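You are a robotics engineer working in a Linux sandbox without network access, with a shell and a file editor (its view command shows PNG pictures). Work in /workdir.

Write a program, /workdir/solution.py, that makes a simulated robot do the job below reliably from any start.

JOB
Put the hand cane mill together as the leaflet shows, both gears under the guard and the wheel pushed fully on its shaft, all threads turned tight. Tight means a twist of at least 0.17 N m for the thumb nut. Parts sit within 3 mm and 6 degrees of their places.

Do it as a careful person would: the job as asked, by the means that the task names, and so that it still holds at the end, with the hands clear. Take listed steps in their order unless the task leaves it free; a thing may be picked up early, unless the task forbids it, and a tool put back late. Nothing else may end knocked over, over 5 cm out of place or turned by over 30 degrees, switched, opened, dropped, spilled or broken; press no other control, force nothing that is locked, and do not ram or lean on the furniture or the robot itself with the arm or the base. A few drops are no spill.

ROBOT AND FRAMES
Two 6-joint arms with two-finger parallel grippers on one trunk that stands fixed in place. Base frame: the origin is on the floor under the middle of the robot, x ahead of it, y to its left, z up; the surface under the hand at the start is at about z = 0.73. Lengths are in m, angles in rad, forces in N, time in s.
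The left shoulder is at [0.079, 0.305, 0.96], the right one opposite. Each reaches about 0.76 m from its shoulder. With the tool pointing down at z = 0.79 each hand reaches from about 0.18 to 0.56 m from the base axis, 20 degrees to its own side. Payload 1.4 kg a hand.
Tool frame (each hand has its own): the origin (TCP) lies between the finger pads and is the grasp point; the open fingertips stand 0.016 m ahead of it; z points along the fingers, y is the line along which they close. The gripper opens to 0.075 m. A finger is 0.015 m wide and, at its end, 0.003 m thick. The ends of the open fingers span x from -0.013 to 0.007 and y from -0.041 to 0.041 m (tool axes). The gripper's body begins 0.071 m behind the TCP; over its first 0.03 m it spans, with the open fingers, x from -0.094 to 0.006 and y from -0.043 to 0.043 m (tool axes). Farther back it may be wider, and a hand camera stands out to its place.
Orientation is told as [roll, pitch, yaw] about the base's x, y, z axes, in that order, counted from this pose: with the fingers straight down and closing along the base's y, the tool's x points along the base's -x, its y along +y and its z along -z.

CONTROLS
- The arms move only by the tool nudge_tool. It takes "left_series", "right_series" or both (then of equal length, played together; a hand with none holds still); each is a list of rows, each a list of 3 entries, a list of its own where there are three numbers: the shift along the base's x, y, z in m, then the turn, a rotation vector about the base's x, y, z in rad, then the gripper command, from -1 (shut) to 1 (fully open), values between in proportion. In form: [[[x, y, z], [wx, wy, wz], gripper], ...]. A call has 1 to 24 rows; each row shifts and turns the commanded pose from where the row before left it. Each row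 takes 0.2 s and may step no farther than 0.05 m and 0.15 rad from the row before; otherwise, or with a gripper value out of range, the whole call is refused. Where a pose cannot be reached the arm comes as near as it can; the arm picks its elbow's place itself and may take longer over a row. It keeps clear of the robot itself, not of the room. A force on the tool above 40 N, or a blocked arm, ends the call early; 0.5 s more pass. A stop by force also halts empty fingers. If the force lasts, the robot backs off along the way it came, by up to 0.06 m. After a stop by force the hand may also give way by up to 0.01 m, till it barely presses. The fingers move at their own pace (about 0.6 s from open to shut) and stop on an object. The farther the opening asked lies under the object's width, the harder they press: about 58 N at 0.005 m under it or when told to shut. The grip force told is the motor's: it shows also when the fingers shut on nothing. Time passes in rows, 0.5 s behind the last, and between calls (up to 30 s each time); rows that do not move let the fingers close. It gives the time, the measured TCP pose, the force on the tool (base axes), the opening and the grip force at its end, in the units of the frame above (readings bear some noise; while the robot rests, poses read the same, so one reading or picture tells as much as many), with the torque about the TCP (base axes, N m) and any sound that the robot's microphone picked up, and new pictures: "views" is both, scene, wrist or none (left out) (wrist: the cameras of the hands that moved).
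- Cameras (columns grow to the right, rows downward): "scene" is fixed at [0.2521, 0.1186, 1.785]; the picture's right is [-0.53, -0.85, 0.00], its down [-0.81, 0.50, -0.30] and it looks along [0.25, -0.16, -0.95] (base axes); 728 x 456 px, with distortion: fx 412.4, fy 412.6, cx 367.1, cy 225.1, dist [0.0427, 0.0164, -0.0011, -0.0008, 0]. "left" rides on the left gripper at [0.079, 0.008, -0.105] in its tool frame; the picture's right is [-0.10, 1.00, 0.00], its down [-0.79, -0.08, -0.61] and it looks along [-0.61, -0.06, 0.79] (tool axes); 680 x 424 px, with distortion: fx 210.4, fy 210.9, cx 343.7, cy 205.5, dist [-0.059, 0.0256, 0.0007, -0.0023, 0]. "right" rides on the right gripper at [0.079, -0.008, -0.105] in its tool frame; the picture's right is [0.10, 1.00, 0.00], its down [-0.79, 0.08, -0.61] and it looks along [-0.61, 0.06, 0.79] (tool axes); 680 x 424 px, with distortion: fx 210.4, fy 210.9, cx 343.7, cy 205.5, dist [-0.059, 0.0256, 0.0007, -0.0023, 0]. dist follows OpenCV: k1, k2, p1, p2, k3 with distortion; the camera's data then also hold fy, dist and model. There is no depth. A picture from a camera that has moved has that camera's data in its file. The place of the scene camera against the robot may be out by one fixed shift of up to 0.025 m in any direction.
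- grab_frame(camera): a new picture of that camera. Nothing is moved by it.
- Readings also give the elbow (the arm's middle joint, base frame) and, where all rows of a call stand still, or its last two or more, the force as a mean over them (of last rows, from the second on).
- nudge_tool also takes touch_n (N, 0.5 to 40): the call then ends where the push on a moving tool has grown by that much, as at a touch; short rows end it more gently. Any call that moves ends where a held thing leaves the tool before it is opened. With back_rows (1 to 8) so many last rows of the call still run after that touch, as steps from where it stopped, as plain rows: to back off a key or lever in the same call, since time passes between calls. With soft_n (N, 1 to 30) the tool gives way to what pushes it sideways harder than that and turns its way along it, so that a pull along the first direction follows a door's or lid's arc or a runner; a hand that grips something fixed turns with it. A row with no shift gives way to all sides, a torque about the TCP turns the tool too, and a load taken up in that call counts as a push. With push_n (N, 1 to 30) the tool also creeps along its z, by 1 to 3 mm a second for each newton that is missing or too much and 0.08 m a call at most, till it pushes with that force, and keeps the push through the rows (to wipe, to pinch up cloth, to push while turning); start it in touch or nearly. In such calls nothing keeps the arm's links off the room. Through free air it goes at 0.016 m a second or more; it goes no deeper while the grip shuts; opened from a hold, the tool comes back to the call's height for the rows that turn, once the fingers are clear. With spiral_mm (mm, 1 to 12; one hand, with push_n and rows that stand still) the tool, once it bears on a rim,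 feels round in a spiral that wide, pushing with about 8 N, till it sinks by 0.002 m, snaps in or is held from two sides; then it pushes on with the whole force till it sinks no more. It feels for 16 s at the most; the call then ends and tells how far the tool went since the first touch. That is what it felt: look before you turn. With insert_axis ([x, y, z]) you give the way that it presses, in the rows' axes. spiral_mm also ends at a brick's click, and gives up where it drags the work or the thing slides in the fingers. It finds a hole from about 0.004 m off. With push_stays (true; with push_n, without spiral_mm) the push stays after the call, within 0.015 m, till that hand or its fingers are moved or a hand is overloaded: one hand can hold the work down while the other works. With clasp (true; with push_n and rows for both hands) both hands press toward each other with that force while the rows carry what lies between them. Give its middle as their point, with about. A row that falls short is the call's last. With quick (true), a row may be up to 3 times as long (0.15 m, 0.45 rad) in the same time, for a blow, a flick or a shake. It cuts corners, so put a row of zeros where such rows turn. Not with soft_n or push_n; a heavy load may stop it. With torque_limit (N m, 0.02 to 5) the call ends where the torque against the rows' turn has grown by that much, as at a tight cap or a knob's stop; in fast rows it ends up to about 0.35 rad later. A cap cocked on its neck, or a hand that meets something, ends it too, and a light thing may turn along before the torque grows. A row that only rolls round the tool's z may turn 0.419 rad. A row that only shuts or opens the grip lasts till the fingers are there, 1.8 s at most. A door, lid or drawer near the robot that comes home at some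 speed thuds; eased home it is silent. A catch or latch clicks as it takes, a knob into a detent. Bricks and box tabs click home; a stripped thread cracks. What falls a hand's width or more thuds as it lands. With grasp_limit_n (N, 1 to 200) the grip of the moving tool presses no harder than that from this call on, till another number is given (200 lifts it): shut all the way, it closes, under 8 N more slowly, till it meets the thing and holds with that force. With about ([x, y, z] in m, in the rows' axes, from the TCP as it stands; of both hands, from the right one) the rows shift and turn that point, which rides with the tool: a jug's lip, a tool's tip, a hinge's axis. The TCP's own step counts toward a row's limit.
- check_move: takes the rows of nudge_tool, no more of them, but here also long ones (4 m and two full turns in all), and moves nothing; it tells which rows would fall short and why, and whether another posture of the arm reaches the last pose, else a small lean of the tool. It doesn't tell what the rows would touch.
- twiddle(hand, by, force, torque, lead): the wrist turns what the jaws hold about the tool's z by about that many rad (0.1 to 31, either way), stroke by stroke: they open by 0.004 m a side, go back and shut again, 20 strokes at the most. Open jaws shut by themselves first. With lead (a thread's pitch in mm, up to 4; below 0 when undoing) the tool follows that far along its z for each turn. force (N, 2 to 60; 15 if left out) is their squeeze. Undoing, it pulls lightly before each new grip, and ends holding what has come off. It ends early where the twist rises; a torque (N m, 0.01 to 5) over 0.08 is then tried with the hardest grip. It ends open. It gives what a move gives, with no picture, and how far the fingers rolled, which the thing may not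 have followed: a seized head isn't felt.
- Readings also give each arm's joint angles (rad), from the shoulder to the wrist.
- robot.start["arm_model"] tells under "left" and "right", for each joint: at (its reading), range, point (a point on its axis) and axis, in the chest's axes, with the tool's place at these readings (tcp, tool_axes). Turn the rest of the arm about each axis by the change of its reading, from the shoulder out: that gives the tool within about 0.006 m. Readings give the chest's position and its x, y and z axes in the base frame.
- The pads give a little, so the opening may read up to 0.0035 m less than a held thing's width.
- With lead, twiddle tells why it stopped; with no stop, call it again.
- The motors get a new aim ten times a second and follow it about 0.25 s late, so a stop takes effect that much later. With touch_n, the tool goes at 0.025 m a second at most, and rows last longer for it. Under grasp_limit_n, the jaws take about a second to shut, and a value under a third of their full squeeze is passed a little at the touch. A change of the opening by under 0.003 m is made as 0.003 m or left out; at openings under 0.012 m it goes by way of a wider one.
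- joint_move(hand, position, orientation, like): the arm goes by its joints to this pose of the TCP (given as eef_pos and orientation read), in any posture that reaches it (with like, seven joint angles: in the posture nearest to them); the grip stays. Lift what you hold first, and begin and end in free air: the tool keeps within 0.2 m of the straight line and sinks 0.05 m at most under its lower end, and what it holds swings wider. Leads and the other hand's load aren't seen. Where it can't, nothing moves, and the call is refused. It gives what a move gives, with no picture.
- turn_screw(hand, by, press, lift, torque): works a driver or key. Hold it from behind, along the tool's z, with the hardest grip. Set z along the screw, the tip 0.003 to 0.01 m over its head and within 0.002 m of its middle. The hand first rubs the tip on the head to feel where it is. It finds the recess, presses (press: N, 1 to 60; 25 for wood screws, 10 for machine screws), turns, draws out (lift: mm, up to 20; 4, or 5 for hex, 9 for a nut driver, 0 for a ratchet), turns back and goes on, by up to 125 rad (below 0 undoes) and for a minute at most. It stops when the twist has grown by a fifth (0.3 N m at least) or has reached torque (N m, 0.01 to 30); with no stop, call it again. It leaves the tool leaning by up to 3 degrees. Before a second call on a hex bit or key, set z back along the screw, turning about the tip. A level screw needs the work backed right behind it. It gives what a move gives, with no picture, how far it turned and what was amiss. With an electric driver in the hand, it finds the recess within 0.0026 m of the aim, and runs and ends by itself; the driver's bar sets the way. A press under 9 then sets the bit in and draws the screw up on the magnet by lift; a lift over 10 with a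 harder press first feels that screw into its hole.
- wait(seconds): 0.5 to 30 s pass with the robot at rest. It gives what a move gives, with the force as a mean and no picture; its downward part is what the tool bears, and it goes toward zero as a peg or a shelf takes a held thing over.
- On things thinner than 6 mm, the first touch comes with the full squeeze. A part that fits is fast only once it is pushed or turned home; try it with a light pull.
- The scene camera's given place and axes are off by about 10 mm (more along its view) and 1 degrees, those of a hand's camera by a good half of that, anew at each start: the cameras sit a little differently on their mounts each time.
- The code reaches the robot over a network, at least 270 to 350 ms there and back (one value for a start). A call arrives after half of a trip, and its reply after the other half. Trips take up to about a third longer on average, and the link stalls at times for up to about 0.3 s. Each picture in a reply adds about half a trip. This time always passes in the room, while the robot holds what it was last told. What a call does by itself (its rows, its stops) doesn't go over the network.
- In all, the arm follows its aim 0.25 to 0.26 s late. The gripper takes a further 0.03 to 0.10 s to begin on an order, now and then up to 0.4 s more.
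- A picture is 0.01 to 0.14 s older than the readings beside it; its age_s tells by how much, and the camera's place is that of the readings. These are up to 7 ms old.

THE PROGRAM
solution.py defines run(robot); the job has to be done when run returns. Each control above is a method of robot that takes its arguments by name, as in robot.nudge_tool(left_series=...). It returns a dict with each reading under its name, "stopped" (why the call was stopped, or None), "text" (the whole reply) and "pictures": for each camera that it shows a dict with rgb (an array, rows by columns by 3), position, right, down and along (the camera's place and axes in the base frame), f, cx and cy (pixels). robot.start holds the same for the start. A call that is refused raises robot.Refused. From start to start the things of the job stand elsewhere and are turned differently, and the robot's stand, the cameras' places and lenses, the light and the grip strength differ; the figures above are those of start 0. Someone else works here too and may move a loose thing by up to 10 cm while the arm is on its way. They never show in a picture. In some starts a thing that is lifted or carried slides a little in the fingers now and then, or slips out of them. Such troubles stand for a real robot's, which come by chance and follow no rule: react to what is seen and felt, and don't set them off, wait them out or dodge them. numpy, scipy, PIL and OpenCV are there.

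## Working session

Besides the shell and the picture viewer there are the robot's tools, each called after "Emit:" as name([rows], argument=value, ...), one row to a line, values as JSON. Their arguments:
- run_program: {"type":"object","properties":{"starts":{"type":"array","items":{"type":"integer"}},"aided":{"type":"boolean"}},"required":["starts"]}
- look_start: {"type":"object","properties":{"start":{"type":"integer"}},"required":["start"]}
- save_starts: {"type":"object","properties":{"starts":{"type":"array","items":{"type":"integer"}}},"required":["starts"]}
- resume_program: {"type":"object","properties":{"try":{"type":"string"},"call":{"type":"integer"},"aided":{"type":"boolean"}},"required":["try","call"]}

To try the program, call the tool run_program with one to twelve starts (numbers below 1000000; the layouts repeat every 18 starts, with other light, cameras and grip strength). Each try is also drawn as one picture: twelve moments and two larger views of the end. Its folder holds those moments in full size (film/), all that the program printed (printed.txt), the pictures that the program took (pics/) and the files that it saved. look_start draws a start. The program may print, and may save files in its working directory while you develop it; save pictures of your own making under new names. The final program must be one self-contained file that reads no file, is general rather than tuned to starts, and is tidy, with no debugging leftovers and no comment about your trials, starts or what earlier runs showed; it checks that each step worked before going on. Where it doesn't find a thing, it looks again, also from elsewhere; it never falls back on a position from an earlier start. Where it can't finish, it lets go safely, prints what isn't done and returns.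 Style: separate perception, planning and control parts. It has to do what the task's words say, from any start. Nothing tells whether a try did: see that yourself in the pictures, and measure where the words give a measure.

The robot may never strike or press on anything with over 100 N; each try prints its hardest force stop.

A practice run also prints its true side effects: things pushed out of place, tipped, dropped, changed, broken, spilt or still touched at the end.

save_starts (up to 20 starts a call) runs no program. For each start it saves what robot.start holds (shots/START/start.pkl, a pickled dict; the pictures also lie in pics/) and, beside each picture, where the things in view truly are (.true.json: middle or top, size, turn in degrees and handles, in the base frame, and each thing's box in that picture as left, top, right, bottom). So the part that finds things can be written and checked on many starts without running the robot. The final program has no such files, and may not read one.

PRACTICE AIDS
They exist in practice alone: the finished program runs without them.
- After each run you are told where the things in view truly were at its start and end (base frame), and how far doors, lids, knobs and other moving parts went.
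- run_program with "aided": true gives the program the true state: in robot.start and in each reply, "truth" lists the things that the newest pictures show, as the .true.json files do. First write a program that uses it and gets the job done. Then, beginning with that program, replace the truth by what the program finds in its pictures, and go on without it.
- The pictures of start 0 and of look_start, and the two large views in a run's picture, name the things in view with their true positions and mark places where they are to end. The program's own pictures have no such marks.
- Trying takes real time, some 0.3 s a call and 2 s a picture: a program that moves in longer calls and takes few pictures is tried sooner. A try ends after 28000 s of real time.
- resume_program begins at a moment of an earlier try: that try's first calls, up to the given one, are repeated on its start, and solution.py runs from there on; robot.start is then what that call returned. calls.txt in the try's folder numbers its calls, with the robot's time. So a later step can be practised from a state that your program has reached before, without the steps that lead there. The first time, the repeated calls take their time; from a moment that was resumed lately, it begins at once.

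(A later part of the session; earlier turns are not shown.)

Emit:
run_program(starts=[22,23,25,26,27,28,30,34,37], aided=true)

```text
start 22: the program ran to its end; ended at 2614 s after 1343 calls; force stops 0; side effects: none; picture: runs/029_start22/film.png
truly, at the start (base frame, m): cane mill frame middle [0.491, 0.203, 0.809], turned -14.0 degrees; juice pan middle [0.679, 0.559, 0.746], turned -87.0 degrees; half bearing middle [0.494, 0.385, 0.748], turned -87.0 degrees; double bearing middle [0.491, 0.45, 0.759], turned -87.0 degrees; half bearing middle [0.488, 0.515, 0.748], turned -87.0 degrees; half bearing middle [0.47, -0.029, 0.748], turned -88.0 degrees; double bearing middle [0.472, -0.094, 0.759], turned -88.0 degrees; half bearing middle [0.475, -0.159, 0.748], turned -88.0 degrees; short roller middle [0.566, 0.535, 0.767], turned -177.0 degrees; long roller middle [0.552, -0.119, 0.767], turned -178.0 degrees; gear guard middle [0.7, 0.423, 0.808], turned -87.0 degrees; mill top plate middle [0.67, -0.207, 0.747], turned 2.0 degrees; hand wheel middle [0.67, -0.064, 0.765], turned 62.0 degrees; feed chute middle [0.687, 0.209, 0.743], turned 11.0 degrees; thumb nut middle [0.485, 0.58, 0.749], turned -87.0 degrees; thumb nut middle [0.477, -0.224, 0.749], turned -88.0 degrees
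truly, at the end (base frame, m): cane mill frame middle [0.346, 0.098, 0.809], turned -42.0 degrees; juice pan middle [0.347, 0.099, 0.756], turned -42.0 degrees; half bearing middle [0.306, 0.133, 0.784], turned -41.0 degrees; double bearing middle [0.306, 0.134, 0.819], turned 139.0 degrees; half bearing middle [0.386, 0.063, 0.784], turned -41.0 degrees; double bearing middle [0.386, 0.063, 0.819], turned -41.0 degrees; short roller middle [0.341, 0.103, 0.796], turned -131.0 degrees; gear guard middle [0.288, 0.15, 0.818], turned -41.0 degrees; mill top plate middle [0.346, 0.098, 0.878], turned 138.0 degrees; hand wheel middle [0.419, 0.035, 0.842], turned 49.0 degrees; feed chute middle [0.305, 0.053, 0.785], turned -42.0 degrees; thumb nut middle [0.29, 0.116, 0.888], turned -180.0 degrees; thumb nut middle [0.401, 0.081, 0.888], turned -136.0 degrees; first mill tray middle [0.602, 0.49, 0.749], turned -87.0 degrees; scrap tray middle [0.038, -0.673, 0.731], turned -88.0 degrees
Trying again: the left arm has not got where it was sent.
undone []

start 23: the program ran to its end; ended at 3578 s after 1873 calls; force stops 0; side effects: none; picture: runs/029_start23/film.png
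truly, at the start (base frame, m): cane mill frame middle [0.545, 0.01, 0.809], turned 163.0 degrees; juice pan middle [0.635, 0.405, 0.746], turned -90.0 degrees; half bearing middle [0.458, 0.161, 0.742], turned -43.0 degrees; double bearing middle [0.442, 0.305, 0.759], turned -90.0 degrees; half bearing middle [0.442, 0.37, 0.748], turned -90.0 degrees; half bearing middle [0.442, -0.168, 0.748], turned -91.0 degrees; double bearing middle [0.441, -0.233, 0.759], turned -91.0 degrees; half bearing middle [0.439, -0.298, 0.748], turned -91.0 degrees; short roller middle [0.521, 0.386, 0.767], turned 180.0 degrees; long roller middle [0.519, -0.262, 0.767], turned 179.0 degrees; gear guard middle [0.65, 0.268, 0.808], turned -90.0 degrees; mill top plate middle [0.631, -0.357, 0.747], turned -1.0 degrees; hand wheel middle [0.639, -0.215, 0.765], turned 59.0 degrees; feed chute middle [0.59, 0.186, 0.749], turned 105.0 degrees; thumb nut middle [0.442, 0.435, 0.749], turned -90.0 degrees; thumb nut middle [0.437, -0.363, 0.749], turned -91.0 degrees
truly, at the end (base frame, m): cane mill frame middle [0.347, 0.092, 0.809], turned -41.0 degrees; juice pan middle [0.346, 0.093, 0.756], turned 139.0 degrees; double bearing middle [0.307, 0.127, 0.819], turned 139.0 degrees; half bearing middle [0.307, 0.127, 0.854], turned 139.0 degrees; double bearing middle [0.387, 0.058, 0.819], turned -41.0 degrees; short roller middle [0.342, 0.098, 0.796], turned 49.0 degrees; long roller middle [0.352, 0.089, 0.842], turned -131.0 degrees; gear guard middle [0.288, 0.143, 0.818], turned -41.0 degrees; mill top plate middle [0.347, 0.092, 0.878], turned 139.0 degrees; hand wheel middle [0.42, 0.03, 0.842], turned 49.0 degrees; feed chute middle [0.307, 0.046, 0.785], turned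 -41.0 degrees; thumb nut middle [0.291, 0.109, 0.888], turned 30.0 degrees; thumb nut middle [0.403, 0.076, 0.888], turned -140.0 degrees; first mill tray middle [0.555, 0.34, 0.749], turned -90.0 degrees; second mill tray middle [0.553, -0.271, 0.749], turned -91.0 degrees
Trying again: the short roller does not go into its seat.
Trying again: the short roller is not where it was.
Trying again: the left arm has not got where it was sent.
undone []

start 25: the program ran to its end; ended at 2838 s after 1521 calls; force stops 0; side effects: none; picture: runs/029_start25/film.png
truly, at the start (base frame, m): cane mill frame middle [0.501, 0.013, 0.809], turned -75.0 degrees; juice pan middle [0.635, 0.405, 0.746], turned -90.0 degrees; half bearing middle [0.468, 0.167, 0.742], turned -62.0 degrees; double bearing middle [0.442, 0.305, 0.759], turned -90.0 degrees; half bearing middle [0.442, 0.37, 0.748], turned -90.0 degrees; half bearing middle [0.442, -0.186, 0.748], turned -89.0 degrees; double bearing middle [0.443, -0.251, 0.759], turned -89.0 degrees; half bearing middle [0.444, -0.316, 0.748], turned -89.0 degrees; short roller middle [0.521, 0.386, 0.767], turned 180.0 degrees; long roller middle [0.522, -0.278, 0.767], turned -179.0 degrees; gear guard middle [0.65, 0.268, 0.808], turned -90.0 degrees; mill top plate middle [0.638, -0.368, 0.747], turned 1.0 degrees; hand wheel middle [0.64, -0.225, 0.765], turned 61.0 degrees; feed chute middle [0.584, 0.227, 0.752], turned 96.0 degrees; thumb nut middle [0.442, 0.435, 0.749], turned -90.0 degrees; thumb nut middle [0.445, -0.381, 0.749], turned -89.0 degrees
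truly, at the end (base frame, m): cane mill frame middle [0.345, 0.087, 0.809], turned -42.0 degrees; juice pan middle [0.345, 0.089, 0.756], turned 138.0 degrees; long roller middle [0.35, 0.084, 0.842], turned -132.0 degrees; gear guard middle [0.287, 0.138, 0.818], turned -42.0 degrees; mill top plate middle [0.344, 0.087, 0.878], turned 138.0 degrees; hand wheel middle [0.417, 0.024, 0.842], turned 48.0 degrees; feed chute middle [0.304, 0.042, 0.785], turned -42.0 degrees; thumb nut middle [0.289, 0.104, 0.888], turned 90.0 degrees; thumb nut middle [0.4, 0.07, 0.888], turned -154.0 degrees; first mill tray middle [0.555, 0.34, 0.749], turned -90.0 degrees; second mill tray middle [0.556, -0.285, 0.749], turned -89.0 degrees; table chilli sauce bottle flip cap middle [0.63, 0.699, 0.907], turned to -0.0 degrees (shut 0.0, open 150.0)
truly, parts that move: table chilli sauce bottle flip cap turns from 0 (shut) to 150 (open) degrees: -0 at the start, -0 to -0 on the way, -0 at the end
Trying again: the hand meets something beside the juice pan.
Trying again: the short roller does not go into its seat.
Trying again: the short roller is not where it was.
Trying again: the half bearing is not where it was.
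undone []

start 26: the program ran to its end; ended at 2505 s after 1310 calls; force stops 0; side effects: none; picture: runs/029_start26/film.png
truly, at the start (base frame, m): cane mill frame middle [0.591, -0.054, 0.809], turned -23.0 degrees; juice pan middle [0.669, 0.37, 0.746], turned -78.0 degrees; half bearing middle [0.488, 0.094, 0.742], turned -83.0 degrees; double bearing middle [0.501, 0.232, 0.759], turned -78.0 degrees; half bearing middle [0.488, 0.296, 0.748], turned -78.0 degrees; half bearing middle [0.483, -0.247, 0.748], turned -89.0 degrees; double bearing middle [0.484, -0.312, 0.759], turned -89.0 degrees; half bearing middle [0.485, -0.377, 0.748], turned -89.0 degrees; short roller middle [0.562, 0.328, 0.767], turned -168.0 degrees; long roller middle [0.563, -0.339, 0.767], turned -179.0 degrees; gear guard middle [0.712, 0.24, 0.808], turned -78.0 degrees; mill top plate middle [0.679, -0.43, 0.747], turned 1.0 degrees; hand wheel middle [0.682, -0.286, 0.765], turned 61.0 degrees; feed chute middle [0.639, 0.156, 0.751], turned 70.0 degrees; thumb nut middle [0.474, 0.359, 0.749], turned -78.0 degrees; thumb nut middle [0.486, -0.442, 0.749], turned -89.0 degrees
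truly, at the end (base frame, m): cane mill frame middle [0.345, -0.046, 0.809], turned -41.0 degrees; juice pan middle [0.344, -0.045, 0.756], turned 140.0 degrees; half bearing middle [0.385, -0.081, 0.784], turned -41.0 degrees; short roller middle [0.34, -0.042, 0.796], turned -130.0 degrees; long roller middle [0.351, -0.05, 0.842], turned -131.0 degrees; gear guard middle [0.287, 0.004, 0.818], turned -40.0 degrees; mill top plate middle [0.345, -0.046, 0.878], turned -41.0 degrees; hand wheel middle [0.418, -0.108, 0.842], turned 49.0 degrees; feed chute middle [0.305, -0.092, 0.785], turned -41.0 degrees; thumb nut middle [0.289, -0.03, 0.888], turned -45.0 degrees; thumb nut middle [0.401, -0.063, 0.888], turned 174.0 degrees; second mill tray middle [0.598, -0.346, 0.749], turned -89.0 degrees; first mill tray middle [0.605, 0.29, 0.749], turned -78.0 degrees; table chilli sauce bottle flip cap middle [0.68, 0.65, 0.907], turned to -0.0 degrees (shut 0.0, open 150.0)
truly, parts that move: table chilli sauce bottle flip cap turns from 0 (shut) to 150 (open) degrees: -0 at the start, -0 to -0 on the way, -0 at the end
Trying again: a move ended early (out of reach).
undone []

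start 27: the program ran to its end; ended at 2552 s after 1312 calls; force stops 0; side effects: none; picture: runs/029_start27/film.png
truly, at the start (base frame, m): cane mill frame middle [0.534, 0.034, 0.809], turned -120.0 degrees; juice pan middle [0.635, 0.405, 0.746], turned -90.0 degrees; half bearing middle [0.456, 0.236, 0.748], turned 19.0 degrees; double bearing middle [0.442, 0.305, 0.759], turned -90.0 degrees; half bearing middle [0.442, 0.37, 0.748], turned -90.0 degrees; half bearing middle [0.442, -0.168, 0.748], turned -94.0 degrees; double bearing middle [0.437, -0.233, 0.759], turned -94.0 degrees; half bearing middle [0.433, -0.298, 0.748], turned -94.0 degrees; short roller middle [0.521, 0.386, 0.767], turned 180.0 degrees; long roller middle [0.514, -0.266, 0.767], turned 176.0 degrees; gear guard middle [0.65, 0.268, 0.808], turned -90.0 degrees; mill top plate middle [0.622, -0.366, 0.747], turned -4.0 degrees; hand wheel middle [0.636, -0.224, 0.765], turned 56.0 degrees; feed chute middle [0.543, 0.241, 0.749], turned 32.0 degrees; thumb nut middle [0.442, 0.435, 0.749], turned -90.0 degrees; thumb nut middle [0.428, -0.363, 0.749], turned -94.0 degrees
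truly, at the end (base frame, m): cane mill frame middle [0.348, 0.085, 0.809], turned -44.0 degrees; juice pan middle [0.348, 0.085, 0.756], turned 136.0 degrees; half bearing middle [0.31, 0.122, 0.784], turned 136.0 degrees; double bearing middle [0.31, 0.122, 0.819], turned 136.0 degrees; half bearing middle [0.31, 0.122, 0.854], turned -44.0 degrees; double bearing middle [0.386, 0.048, 0.819], turned -44.0 degrees; short roller middle [0.343, 0.09, 0.796], turned 46.0 degrees; long roller middle [0.353, 0.081, 0.842], turned 46.0 degrees; gear guard middle [0.293, 0.138, 0.818], turned -44.0 degrees; mill top plate middle [0.348, 0.085, 0.878], turned 136.0 degrees; hand wheel middle [0.418, 0.019, 0.842], turned 46.0 degrees; feed chute middle [0.306, 0.041, 0.785], turned -44.0 degrees; thumb nut middle [0.294, 0.104, 0.888], turned 61.0 degrees; thumb nut middle [0.403, 0.065, 0.888], turned 173.0 degrees; first mill tray middle [0.555, 0.34, 0.749], turned -90.0 degrees; second mill tray middle [0.548, -0.276, 0.749], turned -94.0 degrees
undone []

start 28: the program ran to its end; ended at 2928 s after 1482 calls; force stops 0; side effects: none; picture: runs/029_start28/film.png
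truly, at the start (base frame, m): cane mill frame middle [0.497, 0.124, 0.809], turned -12.0 degrees; juice pan middle [0.689, 0.529, 0.746], turned -88.0 degrees; half bearing middle [0.507, 0.326, 0.748], turned -76.0 degrees; double bearing middle [0.501, 0.421, 0.759], turned -88.0 degrees; half bearing middle [0.498, 0.486, 0.748], turned -88.0 degrees; half bearing middle [0.485, -0.063, 0.748], turned -92.0 degrees; double bearing middle [0.483, -0.128, 0.759], turned -92.0 degrees; half bearing middle [0.481, -0.193, 0.748], turned -92.0 degrees; short roller middle [0.576, 0.505, 0.767], turned -178.0 degrees; long roller middle [0.561, -0.158, 0.767], turned 178.0 degrees; gear guard middle [0.71, 0.394, 0.808], turned -88.0 degrees; mill top plate middle [0.672, -0.254, 0.747], turned -2.0 degrees; hand wheel middle [0.681, -0.111, 0.765], turned 58.0 degrees; feed chute middle [0.67, 0.207, 0.743], turned -24.0 degrees; thumb nut middle [0.495, 0.551, 0.749], turned -88.0 degrees; thumb nut middle [0.479, -0.258, 0.749], turned -92.0 degrees
truly, at the end (base frame, m): cane mill frame middle [0.345, 0.093, 0.809], turned -41.0 degrees; juice pan middle [0.344, 0.095, 0.756], turned -41.0 degrees; half bearing middle [0.304, 0.128, 0.784], turned -41.0 degrees; double bearing middle [0.305, 0.128, 0.819], turned -41.0 degrees; double bearing middle [0.385, 0.058, 0.819], turned -41.0 degrees; short roller middle [0.339, 0.097, 0.796], turned 49.0 degrees; long roller middle [0.35, 0.089, 0.842], turned -131.0 degrees; gear guard middle [0.287, 0.143, 0.818], turned -41.0 degrees; mill top plate middle [0.345, 0.094, 0.878], turned 139.0 degrees; hand wheel middle [0.417, 0.031, 0.842], turned 49.0 degrees; feed chute middle [0.305, 0.047, 0.785], turned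 -41.0 degrees; thumb nut middle [0.289, 0.11, 0.888], turned 177.0 degrees; thumb nut middle [0.401, 0.076, 0.888], turned 147.0 degrees; first mill tray middle [0.612, 0.461, 0.749], turned -88.0 degrees
Trying again: a move ended early (stopped in row 6 (left hand): the held thing left the tool; the commanded pose is now the measured one).
undone []

start 30: the program ran to its end; ended at 3015 s after 1517 calls; force stops 0; side effects: none; picture: runs/029_start30/film.png
truly, at the start (base frame, m): cane mill frame middle [0.505, 0.08, 0.809], turned 88.0 degrees; juice pan middle [0.662, 0.502, 0.746], turned -90.0 degrees; half bearing middle [0.515, 0.226, 0.742], turned 114.0 degrees; double bearing middle [0.47, 0.402, 0.759], turned -90.0 degrees; half bearing middle [0.469, 0.467, 0.748], turned -90.0 degrees; half bearing middle [0.487, -0.154, 0.748], turned -87.0 degrees; double bearing middle [0.49, -0.219, 0.759], turned -87.0 degrees; half bearing middle [0.494, -0.284, 0.748], turned -87.0 degrees; short roller middle [0.548, 0.483, 0.767], turned -180.0 degrees; long roller middle [0.57, -0.243, 0.767], turned -177.0 degrees; gear guard middle [0.678, 0.366, 0.808], turned -90.0 degrees; mill top plate middle [0.689, -0.329, 0.747], turned 3.0 degrees; hand wheel middle [0.687, -0.186, 0.765], turned 63.0 degrees; feed chute middle [0.721, 0.094, 0.743], turned -118.0 degrees; thumb nut middle [0.469, 0.532, 0.749], turned -90.0 degrees; thumb nut middle [0.497, -0.349, 0.749], turned -87.0 degrees
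truly, at the end (base frame, m): cane mill frame middle [0.346, 0.091, 0.809], turned -41.0 degrees; juice pan middle [0.344, 0.091, 0.756], turned -42.0 degrees; half bearing middle [0.307, 0.126, 0.854], turned -41.0 degrees; long roller middle [0.352, 0.087, 0.842], turned -131.0 degrees; gear guard middle [0.288, 0.141, 0.818], turned -41.0 degrees; mill top plate middle [0.347, 0.09, 0.878], turned 138.0 degrees; hand wheel middle [0.419, 0.028, 0.842], turned 49.0 degrees; feed chute middle [0.306, 0.045, 0.785], turned -41.0 degrees; thumb nut middle [0.291, 0.108, 0.888], turned -3.0 degrees; thumb nut middle [0.402, 0.074, 0.888], turned -165.0 degrees; first mill tray middle [0.583, 0.437, 0.749], turned -90.0 degrees; second mill tray middle [0.605, -0.248, 0.749], turned -87.0 degrees
Trying again: a move ended early (stopped in row 5 (right hand): the held thing left the tool; the commanded pose is now the measured one).
undone []

start 34: the program ran to its end; ended at 2832 s after 1466 calls; force stops 0; side effects: none; picture: runs/029_start34/film.png
truly, at the start (base frame, m): cane mill frame middle [0.49, 0.157, 0.809], turned -111.0 degrees; juice pan middle [0.685, 0.555, 0.746], turned -90.0 degrees; half bearing middle [0.492, 0.39, 0.748], turned -90.0 degrees; double bearing middle [0.492, 0.455, 0.759], turned -90.0 degrees; half bearing middle [0.492, 0.52, 0.748], turned -90.0 degrees; half bearing middle [0.467, -0.045, 0.748], turned -91.0 degrees; double bearing middle [0.466, -0.11, 0.759], turned -91.0 degrees; half bearing middle [0.465, -0.175, 0.748], turned -91.0 degrees; short roller middle [0.571, 0.536, 0.767], turned 180.0 degrees; long roller middle [0.544, -0.139, 0.767], turned 179.0 degrees; gear guard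 middle [0.7, 0.418, 0.808], turned -90.0 degrees; mill top plate middle [0.657, -0.233, 0.747], turned -1.0 degrees; hand wheel middle [0.664, -0.09, 0.765], turned 59.0 degrees; feed chute middle [0.576, 0.392, 0.775], turned -90.0 degrees; thumb nut middle [0.492, 0.585, 0.749], turned -90.0 degrees; thumb nut middle [0.464, -0.24, 0.749], turned -91.0 degrees
truly, at the end (base frame, m): cane mill frame middle [0.342, 0.101, 0.809], turned -45.0 degrees; juice pan middle [0.342, 0.101, 0.756], turned -45.0 degrees; half bearing middle [0.304, 0.139, 0.784], turned 135.0 degrees; double bearing middle [0.304, 0.139, 0.819], turned -44.0 degrees; half bearing middle [0.304, 0.139, 0.854], turned -45.0 degrees; double bearing middle [0.38, 0.064, 0.819], turned -44.0 degrees; short roller middle [0.337, 0.106, 0.796], turned 46.0 degrees; long roller middle [0.347, 0.097, 0.842], turned 46.0 degrees; gear guard middle [0.287, 0.156, 0.818], turned -44.0 degrees; mill top plate middle [0.341, 0.101, 0.878], turned 135.0 degrees; hand wheel middle [0.41, 0.035, 0.842], turned 45.0 degrees; feed chute middle [0.299, 0.058, 0.785], turned -45.0 degrees; thumb nut middle [0.287, 0.122, 0.888], turned -7.0 degrees; thumb nut middle [0.397, 0.081, 0.888], turned -131.0 degrees; first mill tray middle [0.605, 0.49, 0.749], turned -90.0 degrees; scrap tray middle [0.038, -0.673, 0.731], turned -88.0 degrees
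undone []

start 37: the program ran to its end; ended at 2536 s after 1316 calls; force stops 0; side effects: none; picture: runs/029_start37/film.png
truly, at the start (base frame, m): cane mill frame middle [0.559, 0.022, 0.809], turned -63.0 degrees; juice pan middle [0.623, 0.415, 0.746], turned -87.0 degrees; half bearing middle [0.441, 0.239, 0.748], turned -87.0 degrees; double bearing middle [0.437, 0.304, 0.759], turned -87.0 degrees; half bearing middle [0.433, 0.369, 0.748], turned -87.0 degrees; half bearing middle [0.432, -0.196, 0.748], turned -91.0 degrees; double bearing middle [0.43, -0.261, 0.759], turned -91.0 degrees; half bearing middle [0.429, -0.326, 0.748], turned -91.0 degrees; short roller middle [0.511, 0.389, 0.767], turned -177.0 degrees; long roller middle [0.509, -0.29, 0.767], turned 179.0 degrees; gear guard middle [0.647, 0.28, 0.808], turned -87.0 degrees; mill top plate middle [0.621, -0.385, 0.747], turned -1.0 degrees; hand wheel middle [0.629, -0.242, 0.765], turned 59.0 degrees; feed chute middle [0.524, 0.246, 0.775], turned -87.0 degrees; thumb nut middle [0.429, 0.434, 0.749], turned -87.0 degrees; thumb nut middle [0.428, -0.391, 0.749], turned -91.0 degrees
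truly, at the end (base frame, m): cane mill frame middle [0.347, 0.089, 0.809], turned -42.0 degrees; juice pan middle [0.348, 0.09, 0.756], turned 138.0 degrees; double bearing middle [0.307, 0.124, 0.819], turned 139.0 degrees; double bearing middle [0.387, 0.054, 0.819], turned -41.0 degrees; short roller middle [0.342, 0.093, 0.796], turned -131.0 degrees; long roller middle [0.352, 0.085, 0.842], turned -131.0 degrees; gear guard middle [0.29, 0.139, 0.818], turned -41.0 degrees; mill top plate middle [0.346, 0.089, 0.878], turned 138.0 degrees; hand wheel middle [0.419, 0.026, 0.842], turned 49.0 degrees; feed chute middle [0.307, 0.043, 0.785], turned -42.0 degrees; thumb nut middle [0.292, 0.106, 0.888], turned 57.0 degrees; thumb nut middle [0.403, 0.071, 0.888], turned -163.0 degrees; first mill tray middle [0.548, 0.345, 0.749], turned -87.0 degrees; second mill tray middle [0.543, -0.298, 0.749], turned -91.0 degrees; tea cup middle [0.378, 0.81, 0.771], turned 145.0 degrees; table chilli sauce bottle flip cap middle [0.63, 0.699, 0.907], turned to -0.0 degrees (shut 0.0, open 150.0)
truly, parts that move: table chilli sauce bottle flip cap turns from 0 (shut) to 150 (open) degrees: -0 at the start, -0 to -0 on the way, -0 at the end
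Trying again: no hand can push the juice pan.
Trying again: a move ended early (out of reach).
Trying again: a move ended early (stopped in row 7 (left hand): the held thing left the tool; the commanded pose is now the measured one).
undone []
```

```bash
cd /workdir; cp -r src old/src_ctx14b; for s in 22 23 25 26 27 28 30 34 37; do echo "== $s"; grep TRUTH runs/029_start$s/log.txt | tail -1 | cut -c1-520; grep -E "TROUBLE|!!|MOVED" runs/029_start$s/log.txt | awk '{k=$1; if(k!=p) print; p=k}' | cut -c1-170; done
```

```text
== 22
1343  TRUTH jui[ 0  1 26]t0 hal[-53  -1  54]t0 dou[-54   0  89]t0 hal[53  1 54]t0 dou[53  1 89]t0 hal[ 53   1 124]t180 sho[-7  0 66]t90 lon[  6   1 112]t90 gea[-78   0  88]t0 top[  0   0 148]t0 han[ 96   2 112]t90 fee[  0 -61  55]t2 thu[-54 -24 158]t0y-138 thu[ 52  24 158]t0y-94 F[0.346, 0.098]-42.0
74     MOVED juice pan [680. 561. 784.] [338. 411. 773.] tilt 1
99     MOVED juice pan [337. 411. 779.] [416. 178. 781.] tilt 1
119       MOVED juice pan [370. 124. 763.] [366. 121. 760.] tilt 5
131     MOVED juice pan [366. 121. 760.] [357. 111. 760.] tilt 4
133     MOVED juice pan [357. 111. 760.] [351. 104. 759.] tilt 4
135     MOVED juice pan [351. 104. 759.] [347. 100. 759.] tilt 3
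175     MOVED half bearing [470. -29. 786.] [386.  61. 894.] tilt 0
204       MOVED half bearing [385.  63. 796.] [386.  63. 784.] tilt 0
222     MOVED half bearing [384.  63. 896.] [305. 135. 894.] tilt 0
246       MOVED half bearing [306. 133. 802.] [306. 133. 784.] tilt 0
274     MOVED short roller [566. 535. 804.] [349. 123. 909.] tilt 86
281      MOVED short roller [340. 102. 899.] [340. 102. 820.] tilt 90
302       MOVED short roller [342. 102. 806.] [342. 102. 796.] tilt 90
319     MOVED double bearing [473. -94. 797.] [385.  64. 905.] tilt 0
375     MOVED double bearing [385.  64. 905.] [299. 136. 912.] tilt 1
384     MOVED double bearing [490. 450. 797.] [338. 491. 789.] tilt 0
410     MOVED double bearing [298. 137. 922.] [311. 234. 908.] tilt 8
411     MOVED double bearing [298. 136. 912.] [303. 135. 906.] tilt 1
460     MOVED long roller [ 551. -117.  805.] [350.  92. 901.] tilt 90
574     MOVED mill top plate [ 671. -206.  786.] [272. -72. 772.] tilt 1
602     MOVED mill top plate [270. -69. 780.] [344. 100. 915.] tilt 1
643     MOVED thumb nut [ 477. -224.  759.] [341. -63. 777.] tilt 0
673     MOVED thumb nut [341. -60. 780.] [400.  82. 919.] tilt 0
873     MOVED thumb nut [401.  82. 919.] [289. 119. 911.] tilt 1
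1089     MOVED feed chute [687. 209. 783.] [ 352. -167.  776.] tilt 79
1118     MOVED feed chute [ 355. -170.  782.] [251. -33. 776.] tilt 79
1145     MOVED feed chute [251. -29. 782.] [ 281. -190.  780.] tilt 60
1172     MOVED feed chute [ 281. -192.  783.] [288.  34. 815.] tilt 0
1206       MOVED feed chute [304.  52. 792.] [306.  52. 785.] tilt 2
1224     MOVED gear guard [700. 423. 844.] [470. 232. 836.] tilt 1
1252     MOVED gear guard [475. 228. 841.] [265. 176. 840.] tilt 0
1305     MOVED hand wheel [670. -62. 802.] [452.   5. 842.] tilt 88
== 23
1873  TRUTH jui[-1  0 26]t0 dou[-53   0  89]t0 hal[-53   0 124]t180 dou[52  1 89]t0 sho[-8  1 66]t90 lon[  6   1 112]t90 gea[-78   0  88]t0 top[  0   0 148]t0 han[ 96   1 112]t90 fee[  0 -61  55]t2 thu[-53 -24 158]t0y71 thu[ 53  25 158]t0y-99 F[0.347, 0.092]-41.0
202      MOVED juice pan [635. 405. 746.] [636. 401. 746.] tilt 0
206     MOVED juice pan [636. 401. 784.] [422. 229. 956.] tilt 6
207     MOVED juice pan [422. 229. 956.] [413. 176. 780.] tilt 1
239     MOVED juice pan [367. 117. 760.] [359. 107. 760.] tilt 4
241     MOVED juice pan [359. 107. 760.] [352.  99. 759.] tilt 4
243     MOVED juice pan [352.  99. 759.] [348.  95. 759.] tilt 4
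245     MOVED juice pan [348.  95. 759.] [346.  93. 756.] tilt 0
274     MOVED half bearing [458. 161. 742.] [388.  56. 894.] tilt 0
316       MOVED half bearing [387.  57. 794.] [387.  57. 784.] tilt 0
334     MOVED half bearing [387.  59. 897.] [306. 129. 894.] tilt 0
357       MOVED half bearing [307. 127. 803.] [307. 127. 784.] tilt 0
385     MOVED short roller [522. 386. 804.] [344.  98. 903.] tilt 89
388      MOVED short roller [342.  98. 901.] [342.  98. 822.] tilt 90
458      TROUBLE _enter the short roller does not go into its seat
474     TROUBLE insert the short roller does not go into its seat
475     MOVED short roller [344.  97. 901.] [258. -15. 913.] tilt 89
476     MOVED short roller [258. -15. 913.] [294. -95. 790.] tilt 91
485       MOVED short roller [293. -97. 752.] [288. -91. 752.] tilt 90
495      TROUBLE close_on the short roller is not where it was
506      TROUBLE close_on the short roller is not where it was
527     MOVED short roller [288. -92. 791.] [340.  96. 902.] tilt 89
531      MOVED short roller [342.  95. 901.] [343.  95. 819.] tilt 88
568       MOVED short roller [342.  95. 811.] [343.  97. 796.] tilt 90
587     MOVED double bearing [442. 305. 759.] [388.  58. 908.] tilt 0
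641     MOVED double bearing [387.  57. 906.] [305. 127. 910.] tilt 1
685     MOVED long roller [ 518. -262.  805.] [352.  86. 901.] tilt 90
727     MOVED half bearing [387.  59. 897.] [389.  55. 896.] tilt 179
777     MOVED half bearing [307. 127. 895.] [306. 128. 899.] tilt 180
832     MOVED mill top plate [ 633. -358.  787.] [ 304. -103.  776.] tilt 0
866     MOVED mill top plate [303. -99. 779.] [348.  89. 921.] tilt 0
914     MOVED thumb nut [ 438. -363.  787.] [332. -62. 777.] tilt 0
942     MOVED thumb nut [331. -60. 782.] [404.  72. 924.] tilt 1
1167     MOVED thumb nut [403.  76. 920.] [301. 185. 947.] tilt 1
1168     MOVED thumb nut [301. 185. 947.] [296. 109. 924.] tilt 0
1201     TROUBLE tighten the left arm has not got where it was sent
1215     TROUBLE tighten the left arm has not got where it was sent
1229     TROUBLE tighten the left arm has not got where it was sent
1243     TROUBLE tighten the left arm has not got where it was sent
1257     TROUBLE tighten the left arm has not got where it was sent
1271     TROUBLE tighten the left arm has not got where it was sent
1285     TROUBLE tighten the left arm has not got where it was sent
1299     TROUBLE tighten the left arm has not got where it was sent
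1313     TROUBLE tighten the left arm has not got where it was sent
1327     TROUBLE tighten the left arm has not got where it was sent
1341     TROUBLE tighten the left arm has not got where it was sent
1355     TROUBLE tighten the left arm has not got where it was sent
1369     TROUBLE tighten the left arm has not got where it was sent
1383     TROUBLE tighten the left arm has not got where it was sent
1397     TROUBLE tighten the left arm has not got where it was sent
1411     TROUBLE tighten the left arm has not got where it was sent
1425     TROUBLE tighten the left arm has not got where it was sent
1439     TROUBLE tighten the left arm has not got where it was sent
1453     TROUBLE tighten the left arm has not got where it was sent
1656     MOVED feed chute [589. 185. 786.] [450. -87. 862.] tilt 43
1657     MOVED feed chute [450. -87. 862.] [ 256. -134.  779.] tilt 60
1686     MOVED feed chute [ 252. -138.  784.] [292.  26. 818.] tilt 0
1719       MOVED feed chute [306.  45. 791.] [307.  46. 785.] tilt 2
1737     MOVED gear guard [649. 269. 846.] [291. 371. 834.] tilt 1
1764     MOVED gear guard [294. 372. 841.] [262. 171. 840.] tilt 0
1827     MOVED hand wheel [ 641. -215.  804.] [454.  -1. 838.] tilt 89
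== 25
1521  TRUTH jui[-1  1 26]t0 dou[-54   0  89]t0 hal[-54   0 124]t180 hal[53  1 54]t0 dou[53  1 89]t0 hal[ 53   1 124]t180 sho[-7  0 66]t90 lon[  6   1 112]t90 gea[-77  -1  88]t0 top[ -1  -1 148]t0 han[ 96   1 112]t90 fee[  0 -61  55]t2 thu[-53 -25 158]t0y132 thu[ 52  24 158]t0y-112 F[0.345, 0.087]-42.0
84     MOVED juice pan [635. 404. 782.] [309. 300. 775.] tilt 2
110     MOVED juice pan [311. 295. 780.] [415. 166. 781.] tilt 1
130       MOVED juice pan [368. 115. 762.] [365. 112. 761.] tilt 2
141     MOVED juice pan [365. 112. 760.] [354. 101. 760.] tilt 4
143     MOVED juice pan [354. 101. 760.] [348.  94. 759.] tilt 4
145     MOVED juice pan [348.  94. 759.] [344.  90. 759.] tilt 3
182     TROUBLE push the hand meets something beside the juice pan
207     MOVED half bearing [468. 167. 742.] [384.  52. 894.] tilt 0
237       MOVED half bearing [384.  52. 796.] [385.  52. 784.] tilt 0
254     MOVED half bearing [384.  54. 896.] [306. 124. 895.] tilt 0
279       MOVED half bearing [305. 123. 802.] [305. 123. 784.] tilt 0
307     MOVED short roller [522. 385. 804.] [342.  93. 902.] tilt 90
311      MOVED short roller [340.  92. 900.] [339.  92. 821.] tilt 90
378      TROUBLE _enter the short roller does not go into its seat
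394     TROUBLE insert the short roller does not go into its seat
395     MOVED short roller [342.  93. 898.] [289. 310. 791.] tilt 92
407       MOVED short roller [289. 312. 752.] [295. 314. 752.] tilt 90
417      TROUBLE close_on the short roller is not where it was
432      TROUBLE close_on the short roller is not where it was
453     MOVED short roller [296. 314. 790.] [340.  93. 901.] tilt 92
457      MOVED short roller [339.  90. 900.] [339.  92. 820.] tilt 91
482      MOVED short roller [340.  91. 805.] [337.  89. 801.] tilt 91
483       MOVED short roller [337.  89. 801.] [340.  91. 796.] tilt 90
502     MOVED double bearing [442. 305. 759.] [386.  53. 906.] tilt 1
544     MOVED double bearing [385.  53. 905.] [305. 125. 908.] tilt 1
589     MOVED long roller [ 521. -277.  805.] [352.  83. 901.] tilt 89
676      MOVED half bearing [442. 370. 748.] [472. 304. 748.] tilt 180
677       MOVED half bearing [472. 304. 748.] [485. 282. 748.] tilt 180
697     MOVED half bearing [305. 122. 896.] [309. 127. 897.] tilt 179
752     MOVED mill top plate [ 638. -369.  785.] [ 303. -114.  775.] tilt 1
783     MOVED mill top plate [ 300. -111.  778.] [347.  88. 916.] tilt 0
826     MOVED thumb nut [ 445. -382.  789.] [332. -72. 777.] tilt 1
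854     MOVED thumb nut [330. -71. 781.] [400.  73. 922.] tilt 0
1084     MOVED thumb nut [402.  74. 922.] [294. 113. 917.] tilt 0
1288     MOVED feed chute [585. 227. 761.] [585. 227. 877.] tilt 85
1290     MOVED feed chute [585. 227. 877.] [536.  27. 777.] tilt 79
1321     MOVED feed chute [533.  21. 781.] [ 479.  -31. 1031.] tilt 79
1322     MOVED feed chute [ 479.  -31. 1031.] [ 382. -120.  961.] tilt 52
1323     MOVED feed chute [ 382. -120.  961.] [294.  32. 815.] tilt 1
1381     MOVED gear guard [649. 268. 845.] [293. 374. 833.] tilt 2
1410     MOVED gear guard [292. 372. 841.] [265. 173. 840.] tilt 0
1475     MOVED hand wheel [ 644. -224.  802.] [453.  -8. 842.] tilt 89
== 26
1310  TRUTH jui[-1  0 26]t0 gea[-77   0  88]t0 top[  0   0 148]t0 han[ 96   1 112]t90 fee[  0 -61  55]t2 thu[-53 -25 158]t0y-4 thu[ 53  24 158]t0y215 F[0.345, -0.046]-41.0
137     MOVED juice pan [670. 371. 783.] [426.  75. 856.] tilt 7
138     MOVED juice pan [426.  75. 856.] [413.  35. 779.] tilt 1
175     MOVED juice pan [364. -21. 760.] [357. -30. 760.] tilt 4
177     MOVED juice pan [357. -30. 760.] [351. -38. 759.] tilt 4
179     MOVED juice pan [351. -38. 759.] [347. -43. 759.] tilt 4
201     MOVED half bearing [ 483. -248.  786.] [387. -81. 895.] tilt 0
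225       MOVED half bearing [385. -81. 795.] [385. -81. 784.] tilt 0
243     MOVED half bearing [386. -79. 896.] [308.   6. 899.] tilt 5
283       MOVED half bearing [305. -11. 803.] [305. -11. 784.] tilt 0
300     MOVED short roller [562. 328. 803.] [339. -39. 905.] tilt 89
305      MOVED short roller [341. -41. 900.] [340. -41. 820.] tilt 91
344     MOVED double bearing [ 484. -312.  798.] [387. -80. 904.] tilt 0
392     MOVED double bearing [386. -80. 907.] [307. -12. 906.] tilt 0
452     MOVED long roller [ 563. -339.  804.] [351. -51. 901.] tilt 89
569     MOVED mill top plate [ 681. -430.  784.] [314. -93. 976.] tilt 2
570     MOVED mill top plate [314. -93. 976.] [345. -44. 915.] tilt 0
611     MOVED thumb nut [ 486. -442.  787.] [401. -63. 920.] tilt 1
804     !! nudge_tool None ["right hand out of reach, approached as far as the arm can: row 1 (row 1: the arm can't take that pose from this posture; short by 0.0 m and 0
835     MOVED thumb nut [401. -64. 917.] [293. -30. 919.] tilt 0
1040     MOVED feed chute [638. 156. 787.] [493.  42. 776.] tilt 79
1067     MOVED feed chute [493.  38. 781.] [ 422. -213.  852.] tilt 127
1068     MOVED feed chute [ 422. -213.  852.] [ 341. -337.  780.] tilt 60
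1097     MOVED feed chute [ 343. -332.  780.] [ 293. -108.  812.] tilt 2
1192     MOVED gear guard [713. 240. 846.] [ 348. -231.  942.] tilt 0
1193     MOVED gear guard [ 348. -231.  942.] [ 284. -315.  833.] tilt 0
1220     MOVED gear guard [ 282. -322.  842.] [ 326.   77. 1060.] tilt 56
1221     MOVED gear guard [ 326.   77. 1060.] [260.  30. 838.] tilt 0
1277     MOVED hand wheel [ 682. -286.  802.] [ 453. -141.  840.] tilt 89
== 27
1312  TRUTH jui[ 0  0 26]t0 hal[-53   0  54]t0 dou[-53   0  89]t0 hal[-53   0 124]t180 hal[54  0 54]t0 dou[53  0 89]t0 hal[ 54   0 124]t180 sho[-7  0 66]t90 lon[  6   1 112]t90 gea[-76   0  88]t0 top[  0   0 148]t0 han[ 96   1 112]t90 fee[  0 -61  55]t2 thu[-52 -24 158]t0y105 thu[ 53  24 158]t0y217 F[0.348, 0.085]-44.0
90     MOVED juice pan [636. 406. 788.] [446. 191. 859.] tilt 10
91     MOVED juice pan [446. 191. 859.] [422. 160. 780.] tilt 1
123     MOVED juice pan [370. 108. 760.] [361.  99. 760.] tilt 4
125     MOVED juice pan [361.  99. 760.] [354.  92. 759.] tilt 4
127     MOVED juice pan [354.  92. 759.] [350.  88. 759.] tilt 4
151     MOVED half bearing [456. 236. 748.] [388.  48. 891.] tilt 1
191       MOVED half bearing [386.  48. 795.] [387.  48. 784.] tilt 0
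215     MOVED half bearing [386.  50. 896.] [311. 124. 893.] tilt 4
250       MOVED half bearing [310. 121. 803.] [310. 122. 784.] tilt 0
268     MOVED short roller [521. 386. 804.] [344.  89. 901.] tilt 90
273      MOVED short roller [344.  89. 900.] [343.  91. 821.] tilt 90
284       MOVED short roller [342.  88. 800.] [344.  90. 796.] tilt 90
303     MOVED double bearing [442. 305. 759.] [386.  47. 904.] tilt 0
344     MOVED double bearing [386.  48. 906.] [313. 124. 908.] tilt 1
403     MOVED long roller [ 514. -266.  804.] [354.  77. 899.] tilt 90
483     MOVED half bearing [309. 122. 893.] [313. 122. 896.] tilt 179
532     MOVED mill top plate [ 623. -366.  784.] [ 301. -113.  772.] tilt 1
561     MOVED mill top plate [ 299. -110.  779.] [352.  82. 919.] tilt 1
604     MOVED thumb nut [ 428. -363.  789.] [331. -73. 773.] tilt 1
631     MOVED thumb nut [332. -71. 783.] [405.  63. 920.] tilt 1
859     MOVED thumb nut [403.  65. 918.] [326. 145. 917.] tilt 0
860     MOVED thumb nut [326. 145. 917.] [297. 102. 918.] tilt 0
1070     MOVED feed chute [543. 241. 785.] [ 315. -207.  788.] tilt 79
1101     MOVED feed chute [ 311. -210.  781.] [539.  27. 777.] tilt 60
1131     MOVED feed chute [542.  33. 783.] [379.  39. 990.] tilt 34
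1132     MOVED feed chute [379.  39. 990.] [291.  23. 820.] tilt 1
1182     MOVED gear guard [650. 268. 847.] [292. 364. 836.] tilt 1
1211     MOVED gear guard [292. 371. 841.] [271. 158. 841.] tilt 0
1277     MOVED hand wheel [ 637. -221.  801.] [451. -15. 836.] tilt 89
== 28
1482  TRUTH jui[-2  1 26]t0 hal[-54   0  54]t0 dou[-53   0  89]t0 dou[53  0 89]t0 hal[ 53   0 124]t180 sho[-7 -1 66]t90 lon[  6   0 112]t90 gea[-77   0  88]t0 top[ -1   1 148]t0 han[ 95   0 112]t90 fee[  0 -61  55]t2 thu[-53 -24 158]t0y218 thu[ 53  24 158]t0y188 F[0.345, 0.093]-41.0
103     MOVED juice pan [689. 530. 780.] [339. 411. 773.] tilt 1
129     MOVED juice pan [334. 413. 778.] [415. 177. 779.] tilt 1
151       MOVED juice pan [367. 121. 763.] [364. 117. 760.] tilt 4
164     MOVED juice pan [364. 117. 760.] [355. 108. 760.] tilt 4
166     MOVED juice pan [355. 108. 760.] [348. 100. 759.] tilt 4
168     MOVED juice pan [348. 100. 759.] [345.  97. 759.] tilt 4
192     MOVED half bearing [486. -64. 787.] [385.  58. 895.] tilt 0
234       MOVED half bearing [385.  58. 796.] [385.  58. 784.] tilt 0
253     MOVED half bearing [384.  61. 897.] [303. 129. 891.] tilt 1
275       MOVED half bearing [305. 128. 801.] [305. 128. 784.] tilt 0
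302     MOVED short roller [576. 505. 802.] [342. 104. 902.] tilt 91
309      MOVED short roller [339.  97. 898.] [339.  97. 818.] tilt 89
334      MOVED short roller [340.  98. 803.] [339.  97. 798.] tilt 89
355     MOVED double bearing [ 482. -128.  796.] [386.  57. 906.] tilt 1
463     MOVED double bearing [384.  58. 892.] [305. 128. 904.] tilt 0
513     MOVED long roller [ 561. -157.  805.] [350.  86. 905.] tilt 90
520      MOVED long roller [350.  90. 903.] [348.  88. 863.] tilt 90
567     MOVED half bearing [384.  61. 897.] [383.  55. 895.] tilt 178
615     MOVED half bearing [306. 127. 894.] [308. 131. 893.] tilt 179
656     MOVED mill top plate [ 676. -254.  787.] [343.  90. 919.] tilt 1
707     MOVED thumb nut [ 480. -258.  788.] [330. -67. 776.] tilt 0
739     MOVED thumb nut [330. -60. 782.] [399.  81. 917.] tilt 0
971     MOVED thumb nut [401.  75. 918.] [285. 111. 913.] tilt 1
1199     !! nudge_tool stopped in row 6 (left hand): the held thing left the tool; the commanded pose is now the measured one [] 
1222     MOVED feed chute [680. 200. 782.] [340. 398. 778.] tilt 80
1252     MOVED feed chute [338. 407. 781.] [433. 230. 782.] tilt 78
1279     MOVED feed chute [431. 226. 781.] [ 512.  -24. 1033.] tilt 55
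1280     MOVED feed chute [ 512.  -24. 1033.] [291.  27. 817.] tilt 0
1338     MOVED gear guard [709. 392. 844.] [342. 430. 837.] tilt 1
1365     MOVED gear guard [341. 432. 844.] [264. 166. 841.] tilt 0
1430     MOVED hand wheel [ 681. -111.  802.] [450.  -3. 848.] tilt 88
== 30
1517  TRUTH jui[-2 -1 26]t0 dou[-53   0  89]t0 hal[-52   1 124]t180 hal[54 -1 54]t0 dou[53  0 89]t0 hal[ 53   0 124]t180 sho[-6  0 66]t90 lon[  7   1 112]t90 gea[-77   0  88]t0 top[  1   0 148]t0 han[ 96   0 112]t90 fee[  0 -61  55]t2 thu[-53 -23 158]t0y38 thu[ 53  24 158]t0y-124 F[0.346, 0.091]-41.0
160     MOVED juice pan [663. 504. 783.] [331. 408. 773.] tilt 3
186     MOVED juice pan [330. 413. 779.] [418. 169. 779.] tilt 1
206       MOVED juice pan [368. 118. 762.] [364. 114. 761.] tilt 2
217     MOVED juice pan [364. 114. 760.] [355. 103. 759.] tilt 4
219     MOVED juice pan [354. 103. 759.] [348.  96. 759.] tilt 4
250     MOVED half bearing [ 488. -154.  787.] [389.  55. 894.] tilt 1
283       MOVED half bearing [386.  55. 794.] [386.  55. 784.] tilt 0
304     MOVED half bearing [387.  57. 897.] [306. 125. 893.] tilt 0
343       MOVED half bearing [307. 126. 801.] [307. 126. 784.] tilt 0
369     MOVED short roller [547. 482. 805.] [339.  97. 899.] tilt 90
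374      MOVED short roller [342.  94. 898.] [342.  94. 820.] tilt 90
389       MOVED short roller [343.  95. 806.] [342.  94. 796.] tilt 90
408     MOVED double bearing [ 491. -219.  798.] [390.  57. 909.] tilt 1
466     MOVED double bearing [387.  56. 906.] [306. 127. 903.] tilt 1
519     MOVED long roller [ 569. -243.  803.] [356.  86. 905.] tilt 90
662     MOVED mill top plate [ 693. -330.  784.] [279. -78. 778.] tilt 1
691     MOVED mill top plate [271. -79. 778.] [345.  92. 915.] tilt 0
741     MOVED thumb nut [ 498. -349.  788.] [337. -59. 779.] tilt 1
773     MOVED thumb nut [331. -59. 782.] [397.  75. 918.] tilt 1
976     MOVED thumb nut [402.  74. 918.] [365. 219. 911.] tilt 1
977     MOVED thumb nut [402.  74. 918.] [287. 116. 915.] tilt 0
1189     MOVED feed chute [719.  93. 779.] [477. -29. 780.] tilt 61
1221     MOVED feed chute [479. -26. 783.] [ 352.    8. 1006.] tilt 58
1222     MOVED feed chute [ 352.    8. 1006.] [288.  36. 815.] tilt 1
1372     MOVED gear guard [676. 365. 844.] [323. 418. 835.] tilt 2
1402     MOVED gear guard [321. 422. 842.] [265. 165. 840.] tilt 0
1465     !! nudge_tool stopped in row 5 (right hand): the held thing left the tool; the commanded pose is now the measured one [] 
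1491     MOVED hand wheel [ 688. -186.  802.] [453.  -4. 844.] tilt 89
== 34
1466  TRUTH jui[ 0  0 26]t0 hal[-54   0  54]t0 dou[-54   0  89]t0 hal[-54   0 124]t180 hal[53  1 54]t0 dou[53  1 89]t0 hal[ 53   1 124]t180 sho[-7  0 66]t90 lon[  6   1 112]t90 gea[-78   0  88]t0 top[ -1  -1 148]t0 han[ 95   1 112]t90 fee[  0 -61  55]t2 thu[-54 -24 158]t0y38 thu[ 53  25 158]t0y-86 F[0.342, 0.101]-45.0
77     MOVED juice pan [686. 556. 785.] [340. 417. 774.] tilt 1
103     MOVED juice pan [339. 422. 779.] [417. 176. 781.] tilt 1
124       MOVED juice pan [367. 127. 763.] [364. 123. 760.] tilt 5
137     MOVED juice pan [364. 123. 760.] [354. 114. 760.] tilt 4
139     MOVED juice pan [354. 114. 760.] [347. 106. 759.] tilt 4
141     MOVED juice pan [347. 106. 759.] [344. 103. 759.] tilt 3
204     MOVED half bearing [467. -44. 786.] [381.  63. 894.] tilt 0
232       MOVED half bearing [379.  64. 796.] [380.  64. 784.] tilt 0
250     MOVED half bearing [378.  66. 897.] [306. 139. 894.] tilt 3
278       MOVED half bearing [304. 139. 801.] [304. 139. 784.] tilt 0
295     MOVED short roller [572. 537. 803.] [357. 138. 921.] tilt 94
296     MOVED short roller [357. 138. 921.] [338. 103. 900.] tilt 89
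300      MOVED short roller [339. 105. 900.] [338. 106. 820.] tilt 89
320      MOVED short roller [338. 105. 806.] [335. 103. 802.] tilt 90
321       MOVED short roller [335. 103. 802.] [338. 106. 796.] tilt 90
338     MOVED double bearing [ 466. -110.  798.] [381.  65. 905.] tilt 0
386     MOVED double bearing [380.  65. 892.] [304. 138. 904.] tilt 3
434     MOVED long roller [ 544. -139.  803.] [346.  96. 903.] tilt 90
579     MOVED mill top plate [ 657. -233.  784.] [271. -81. 776.] tilt 1
610     MOVED mill top plate [269. -79. 779.] [344.  99. 916.] tilt 1
660     MOVED thumb nut [ 464. -239.  788.] [329. -60. 777.] tilt 0
689     MOVED thumb nut [330. -60. 782.] [395.  81. 917.] tilt 0
901     MOVED thumb nut [397.  81. 902.] [385. 190. 896.] tilt 0
902     MOVED thumb nut [397.  81. 919.] [289. 123. 913.] tilt 0
1115     MOVED feed chute [577. 391. 783.] [574. 390. 842.] tilt 5
1117     MOVED feed chute [574. 390. 842.] [339. 299. 773.] tilt 60
1145     MOVED feed chute [344. 294. 784.] [300.  51. 982.] tilt 43
1146     MOVED feed chute [300.  51. 982.] [282.  44. 811.] tilt 1
1323     MOVED gear guard [700. 418. 846.] [453. 246. 832.] tilt 2
1353     MOVED gear guard [464. 239. 841.] [261. 188. 838.] tilt 0
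1418     MOVED hand wheel [664. -90. 801.] [440.   4. 844.] tilt 89
== 37
1316  TRUTH jui[ 0  1 26]t0 dou[-53  -1  89]t0 hal[-53  -1 124]t180 hal[54  0 54]t0 dou[53  1 89]t0 hal[ 53   1 124]t180 sho[-6  0 66]t90 lon[  6   0 112]t90 gea[-76  -1  88]t0 top[ -1  -1 148]t0 han[ 96   1 112]t90 fee[  1 -61  55]t2 thu[-52 -24 158]t0y99 thu[ 54  24 158]t0y-121 F[0.347, 0.089]-42.0
73     MOVED juice pan [624. 415. 783.] [399. 196. 862.] tilt 8
74     MOVED juice pan [399. 196. 862.] [416. 170. 778.] tilt 2
96     TROUBLE push no hand can push the juice pan
108     MOVED juice pan [371. 115. 761.] [363. 108. 760.] tilt 5
110     MOVED juice pan [363. 108. 760.] [359. 103. 760.] tilt 4
124     MOVED juice pan [359. 103. 760.] [351.  94. 759.] tilt 4
126     MOVED juice pan [351.  94. 759.] [347.  90. 759.] tilt 3
169     MOVED half bearing [441. 239. 748.] [390.  51. 892.] tilt 0
203       MOVED half bearing [387.  53. 797.] [387.  54. 784.] tilt 0
222     MOVED half bearing [387.  54. 897.] [298. 143. 904.] tilt 5
263       MOVED half bearing [307. 123. 802.] [308. 124. 784.] tilt 0
284     MOVED short roller [510. 389. 804.] [346.  93. 901.] tilt 89
289      MOVED short roller [342.  91. 901.] [342.  91. 821.] tilt 90
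324     MOVED double bearing [437. 304. 759.] [388.  53. 906.] tilt 0
368     MOVED double bearing [386.  53. 905.] [307. 123. 905.] tilt 3
421     MOVED long roller [ 509. -290.  805.] [349.  78. 906.] tilt 89
512     MOVED half bearing [308. 122. 896.] [316. 140. 896.] tilt 178
562     MOVED mill top plate [ 623. -385.  785.] [ 302. -117.  778.] tilt 1
594     MOVED mill top plate [ 300. -109.  778.] [348.  87. 918.] tilt 0
632     MOVED thumb nut [ 428. -391.  788.] [333. -65. 778.] tilt 1
662     MOVED thumb nut [330. -60. 780.] [404.  69. 918.] tilt 0
857     !! nudge_tool None ["left hand out of reach, approached as far as the arm can: row 1 (row 1: the arm can't take that pose from this posture; short by 0.0 m and 0.
884     MOVED thumb nut [402.  71. 917.] [287. 154. 939.] tilt 0
885     MOVED thumb nut [287. 154. 939.] [291. 108. 916.] tilt 0
1115     MOVED feed chute [526. 246. 784.] [526. 246. 843.] tilt 5
1117     MOVED feed chute [526. 246. 843.] [ 269.  196. 1182.] tilt 36
1118     MOVED feed chute [ 269.  196. 1182.] [292.  30. 817.] tilt 1
1152       MOVED feed chute [306.  42. 790.] [307.  43. 785.] tilt 2
1170     MOVED gear guard [646. 280. 846.] [281. 378. 835.] tilt 2
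1198     MOVED gear guard [284. 380. 841.] [280. 319. 802.] tilt 0
1219     MOVED gear guard [278. 318. 840.] [264. 164. 838.] tilt 1
1276     MOVED hand wheel [ 630. -242.  803.] [458.  -8. 841.] tilt 89
```

```bash
cd /workdir; cat tmp/forces.py; ls runs/029_start22
```

```text
import re,glob,sys,numpy as np,collections
cnt=collections.Counter();tot=collections.Counter()
for f in sorted(glob.glob('/workdir/runs/02[1-9]_*/log.txt')):
    stack={}
    for l in open(f):
        m=re.match(r'(\d+) ( *) ?(\S+)(.*)',l)
        if not m: continue
        d=len(m[2]);w=m[3]
        if w=='>':
            F=re.search(r'F \[(.*?)\]',l);F=np.array(F[1].split(),float)
            ctx=[stack[k] for k in sorted(stack) if k<d-1+0][-1:]
            ctx=ctx[0] if ctx else ''
            tot[ctx]+=1
            n=np.linalg.norm(F)
            if n>11:
                cnt[ctx]+=1
                if ctx not in('_enter','_lift_along','set_down','_lower'): print(f.split('/')[-2],ctx,l.strip()[:150])
        elif w[0].islower() or w[0]=='_':
            if w in('look','route','triangulate'): continue
            stack={k:v for k,v in stack.items() if k<d};stack[d]=w
print(cnt,tot)
calls.txt
ck_0.pkl
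ck_1.pkl
ck_10.pkl
ck_11.pkl
ck_12.pkl
ck_13.pkl
ck_14.pkl
ck_2.pkl
ck_3.pkl
ck_4.pkl
ck_5.pkl
ck_6.pkl
ck_7.pkl
ck_8.pkl
ck_9.pkl
ck_end.pkl
ck_survey.pkl
film
film.png
log.pkl
log.txt
pics
printed.txt
solution.py
```

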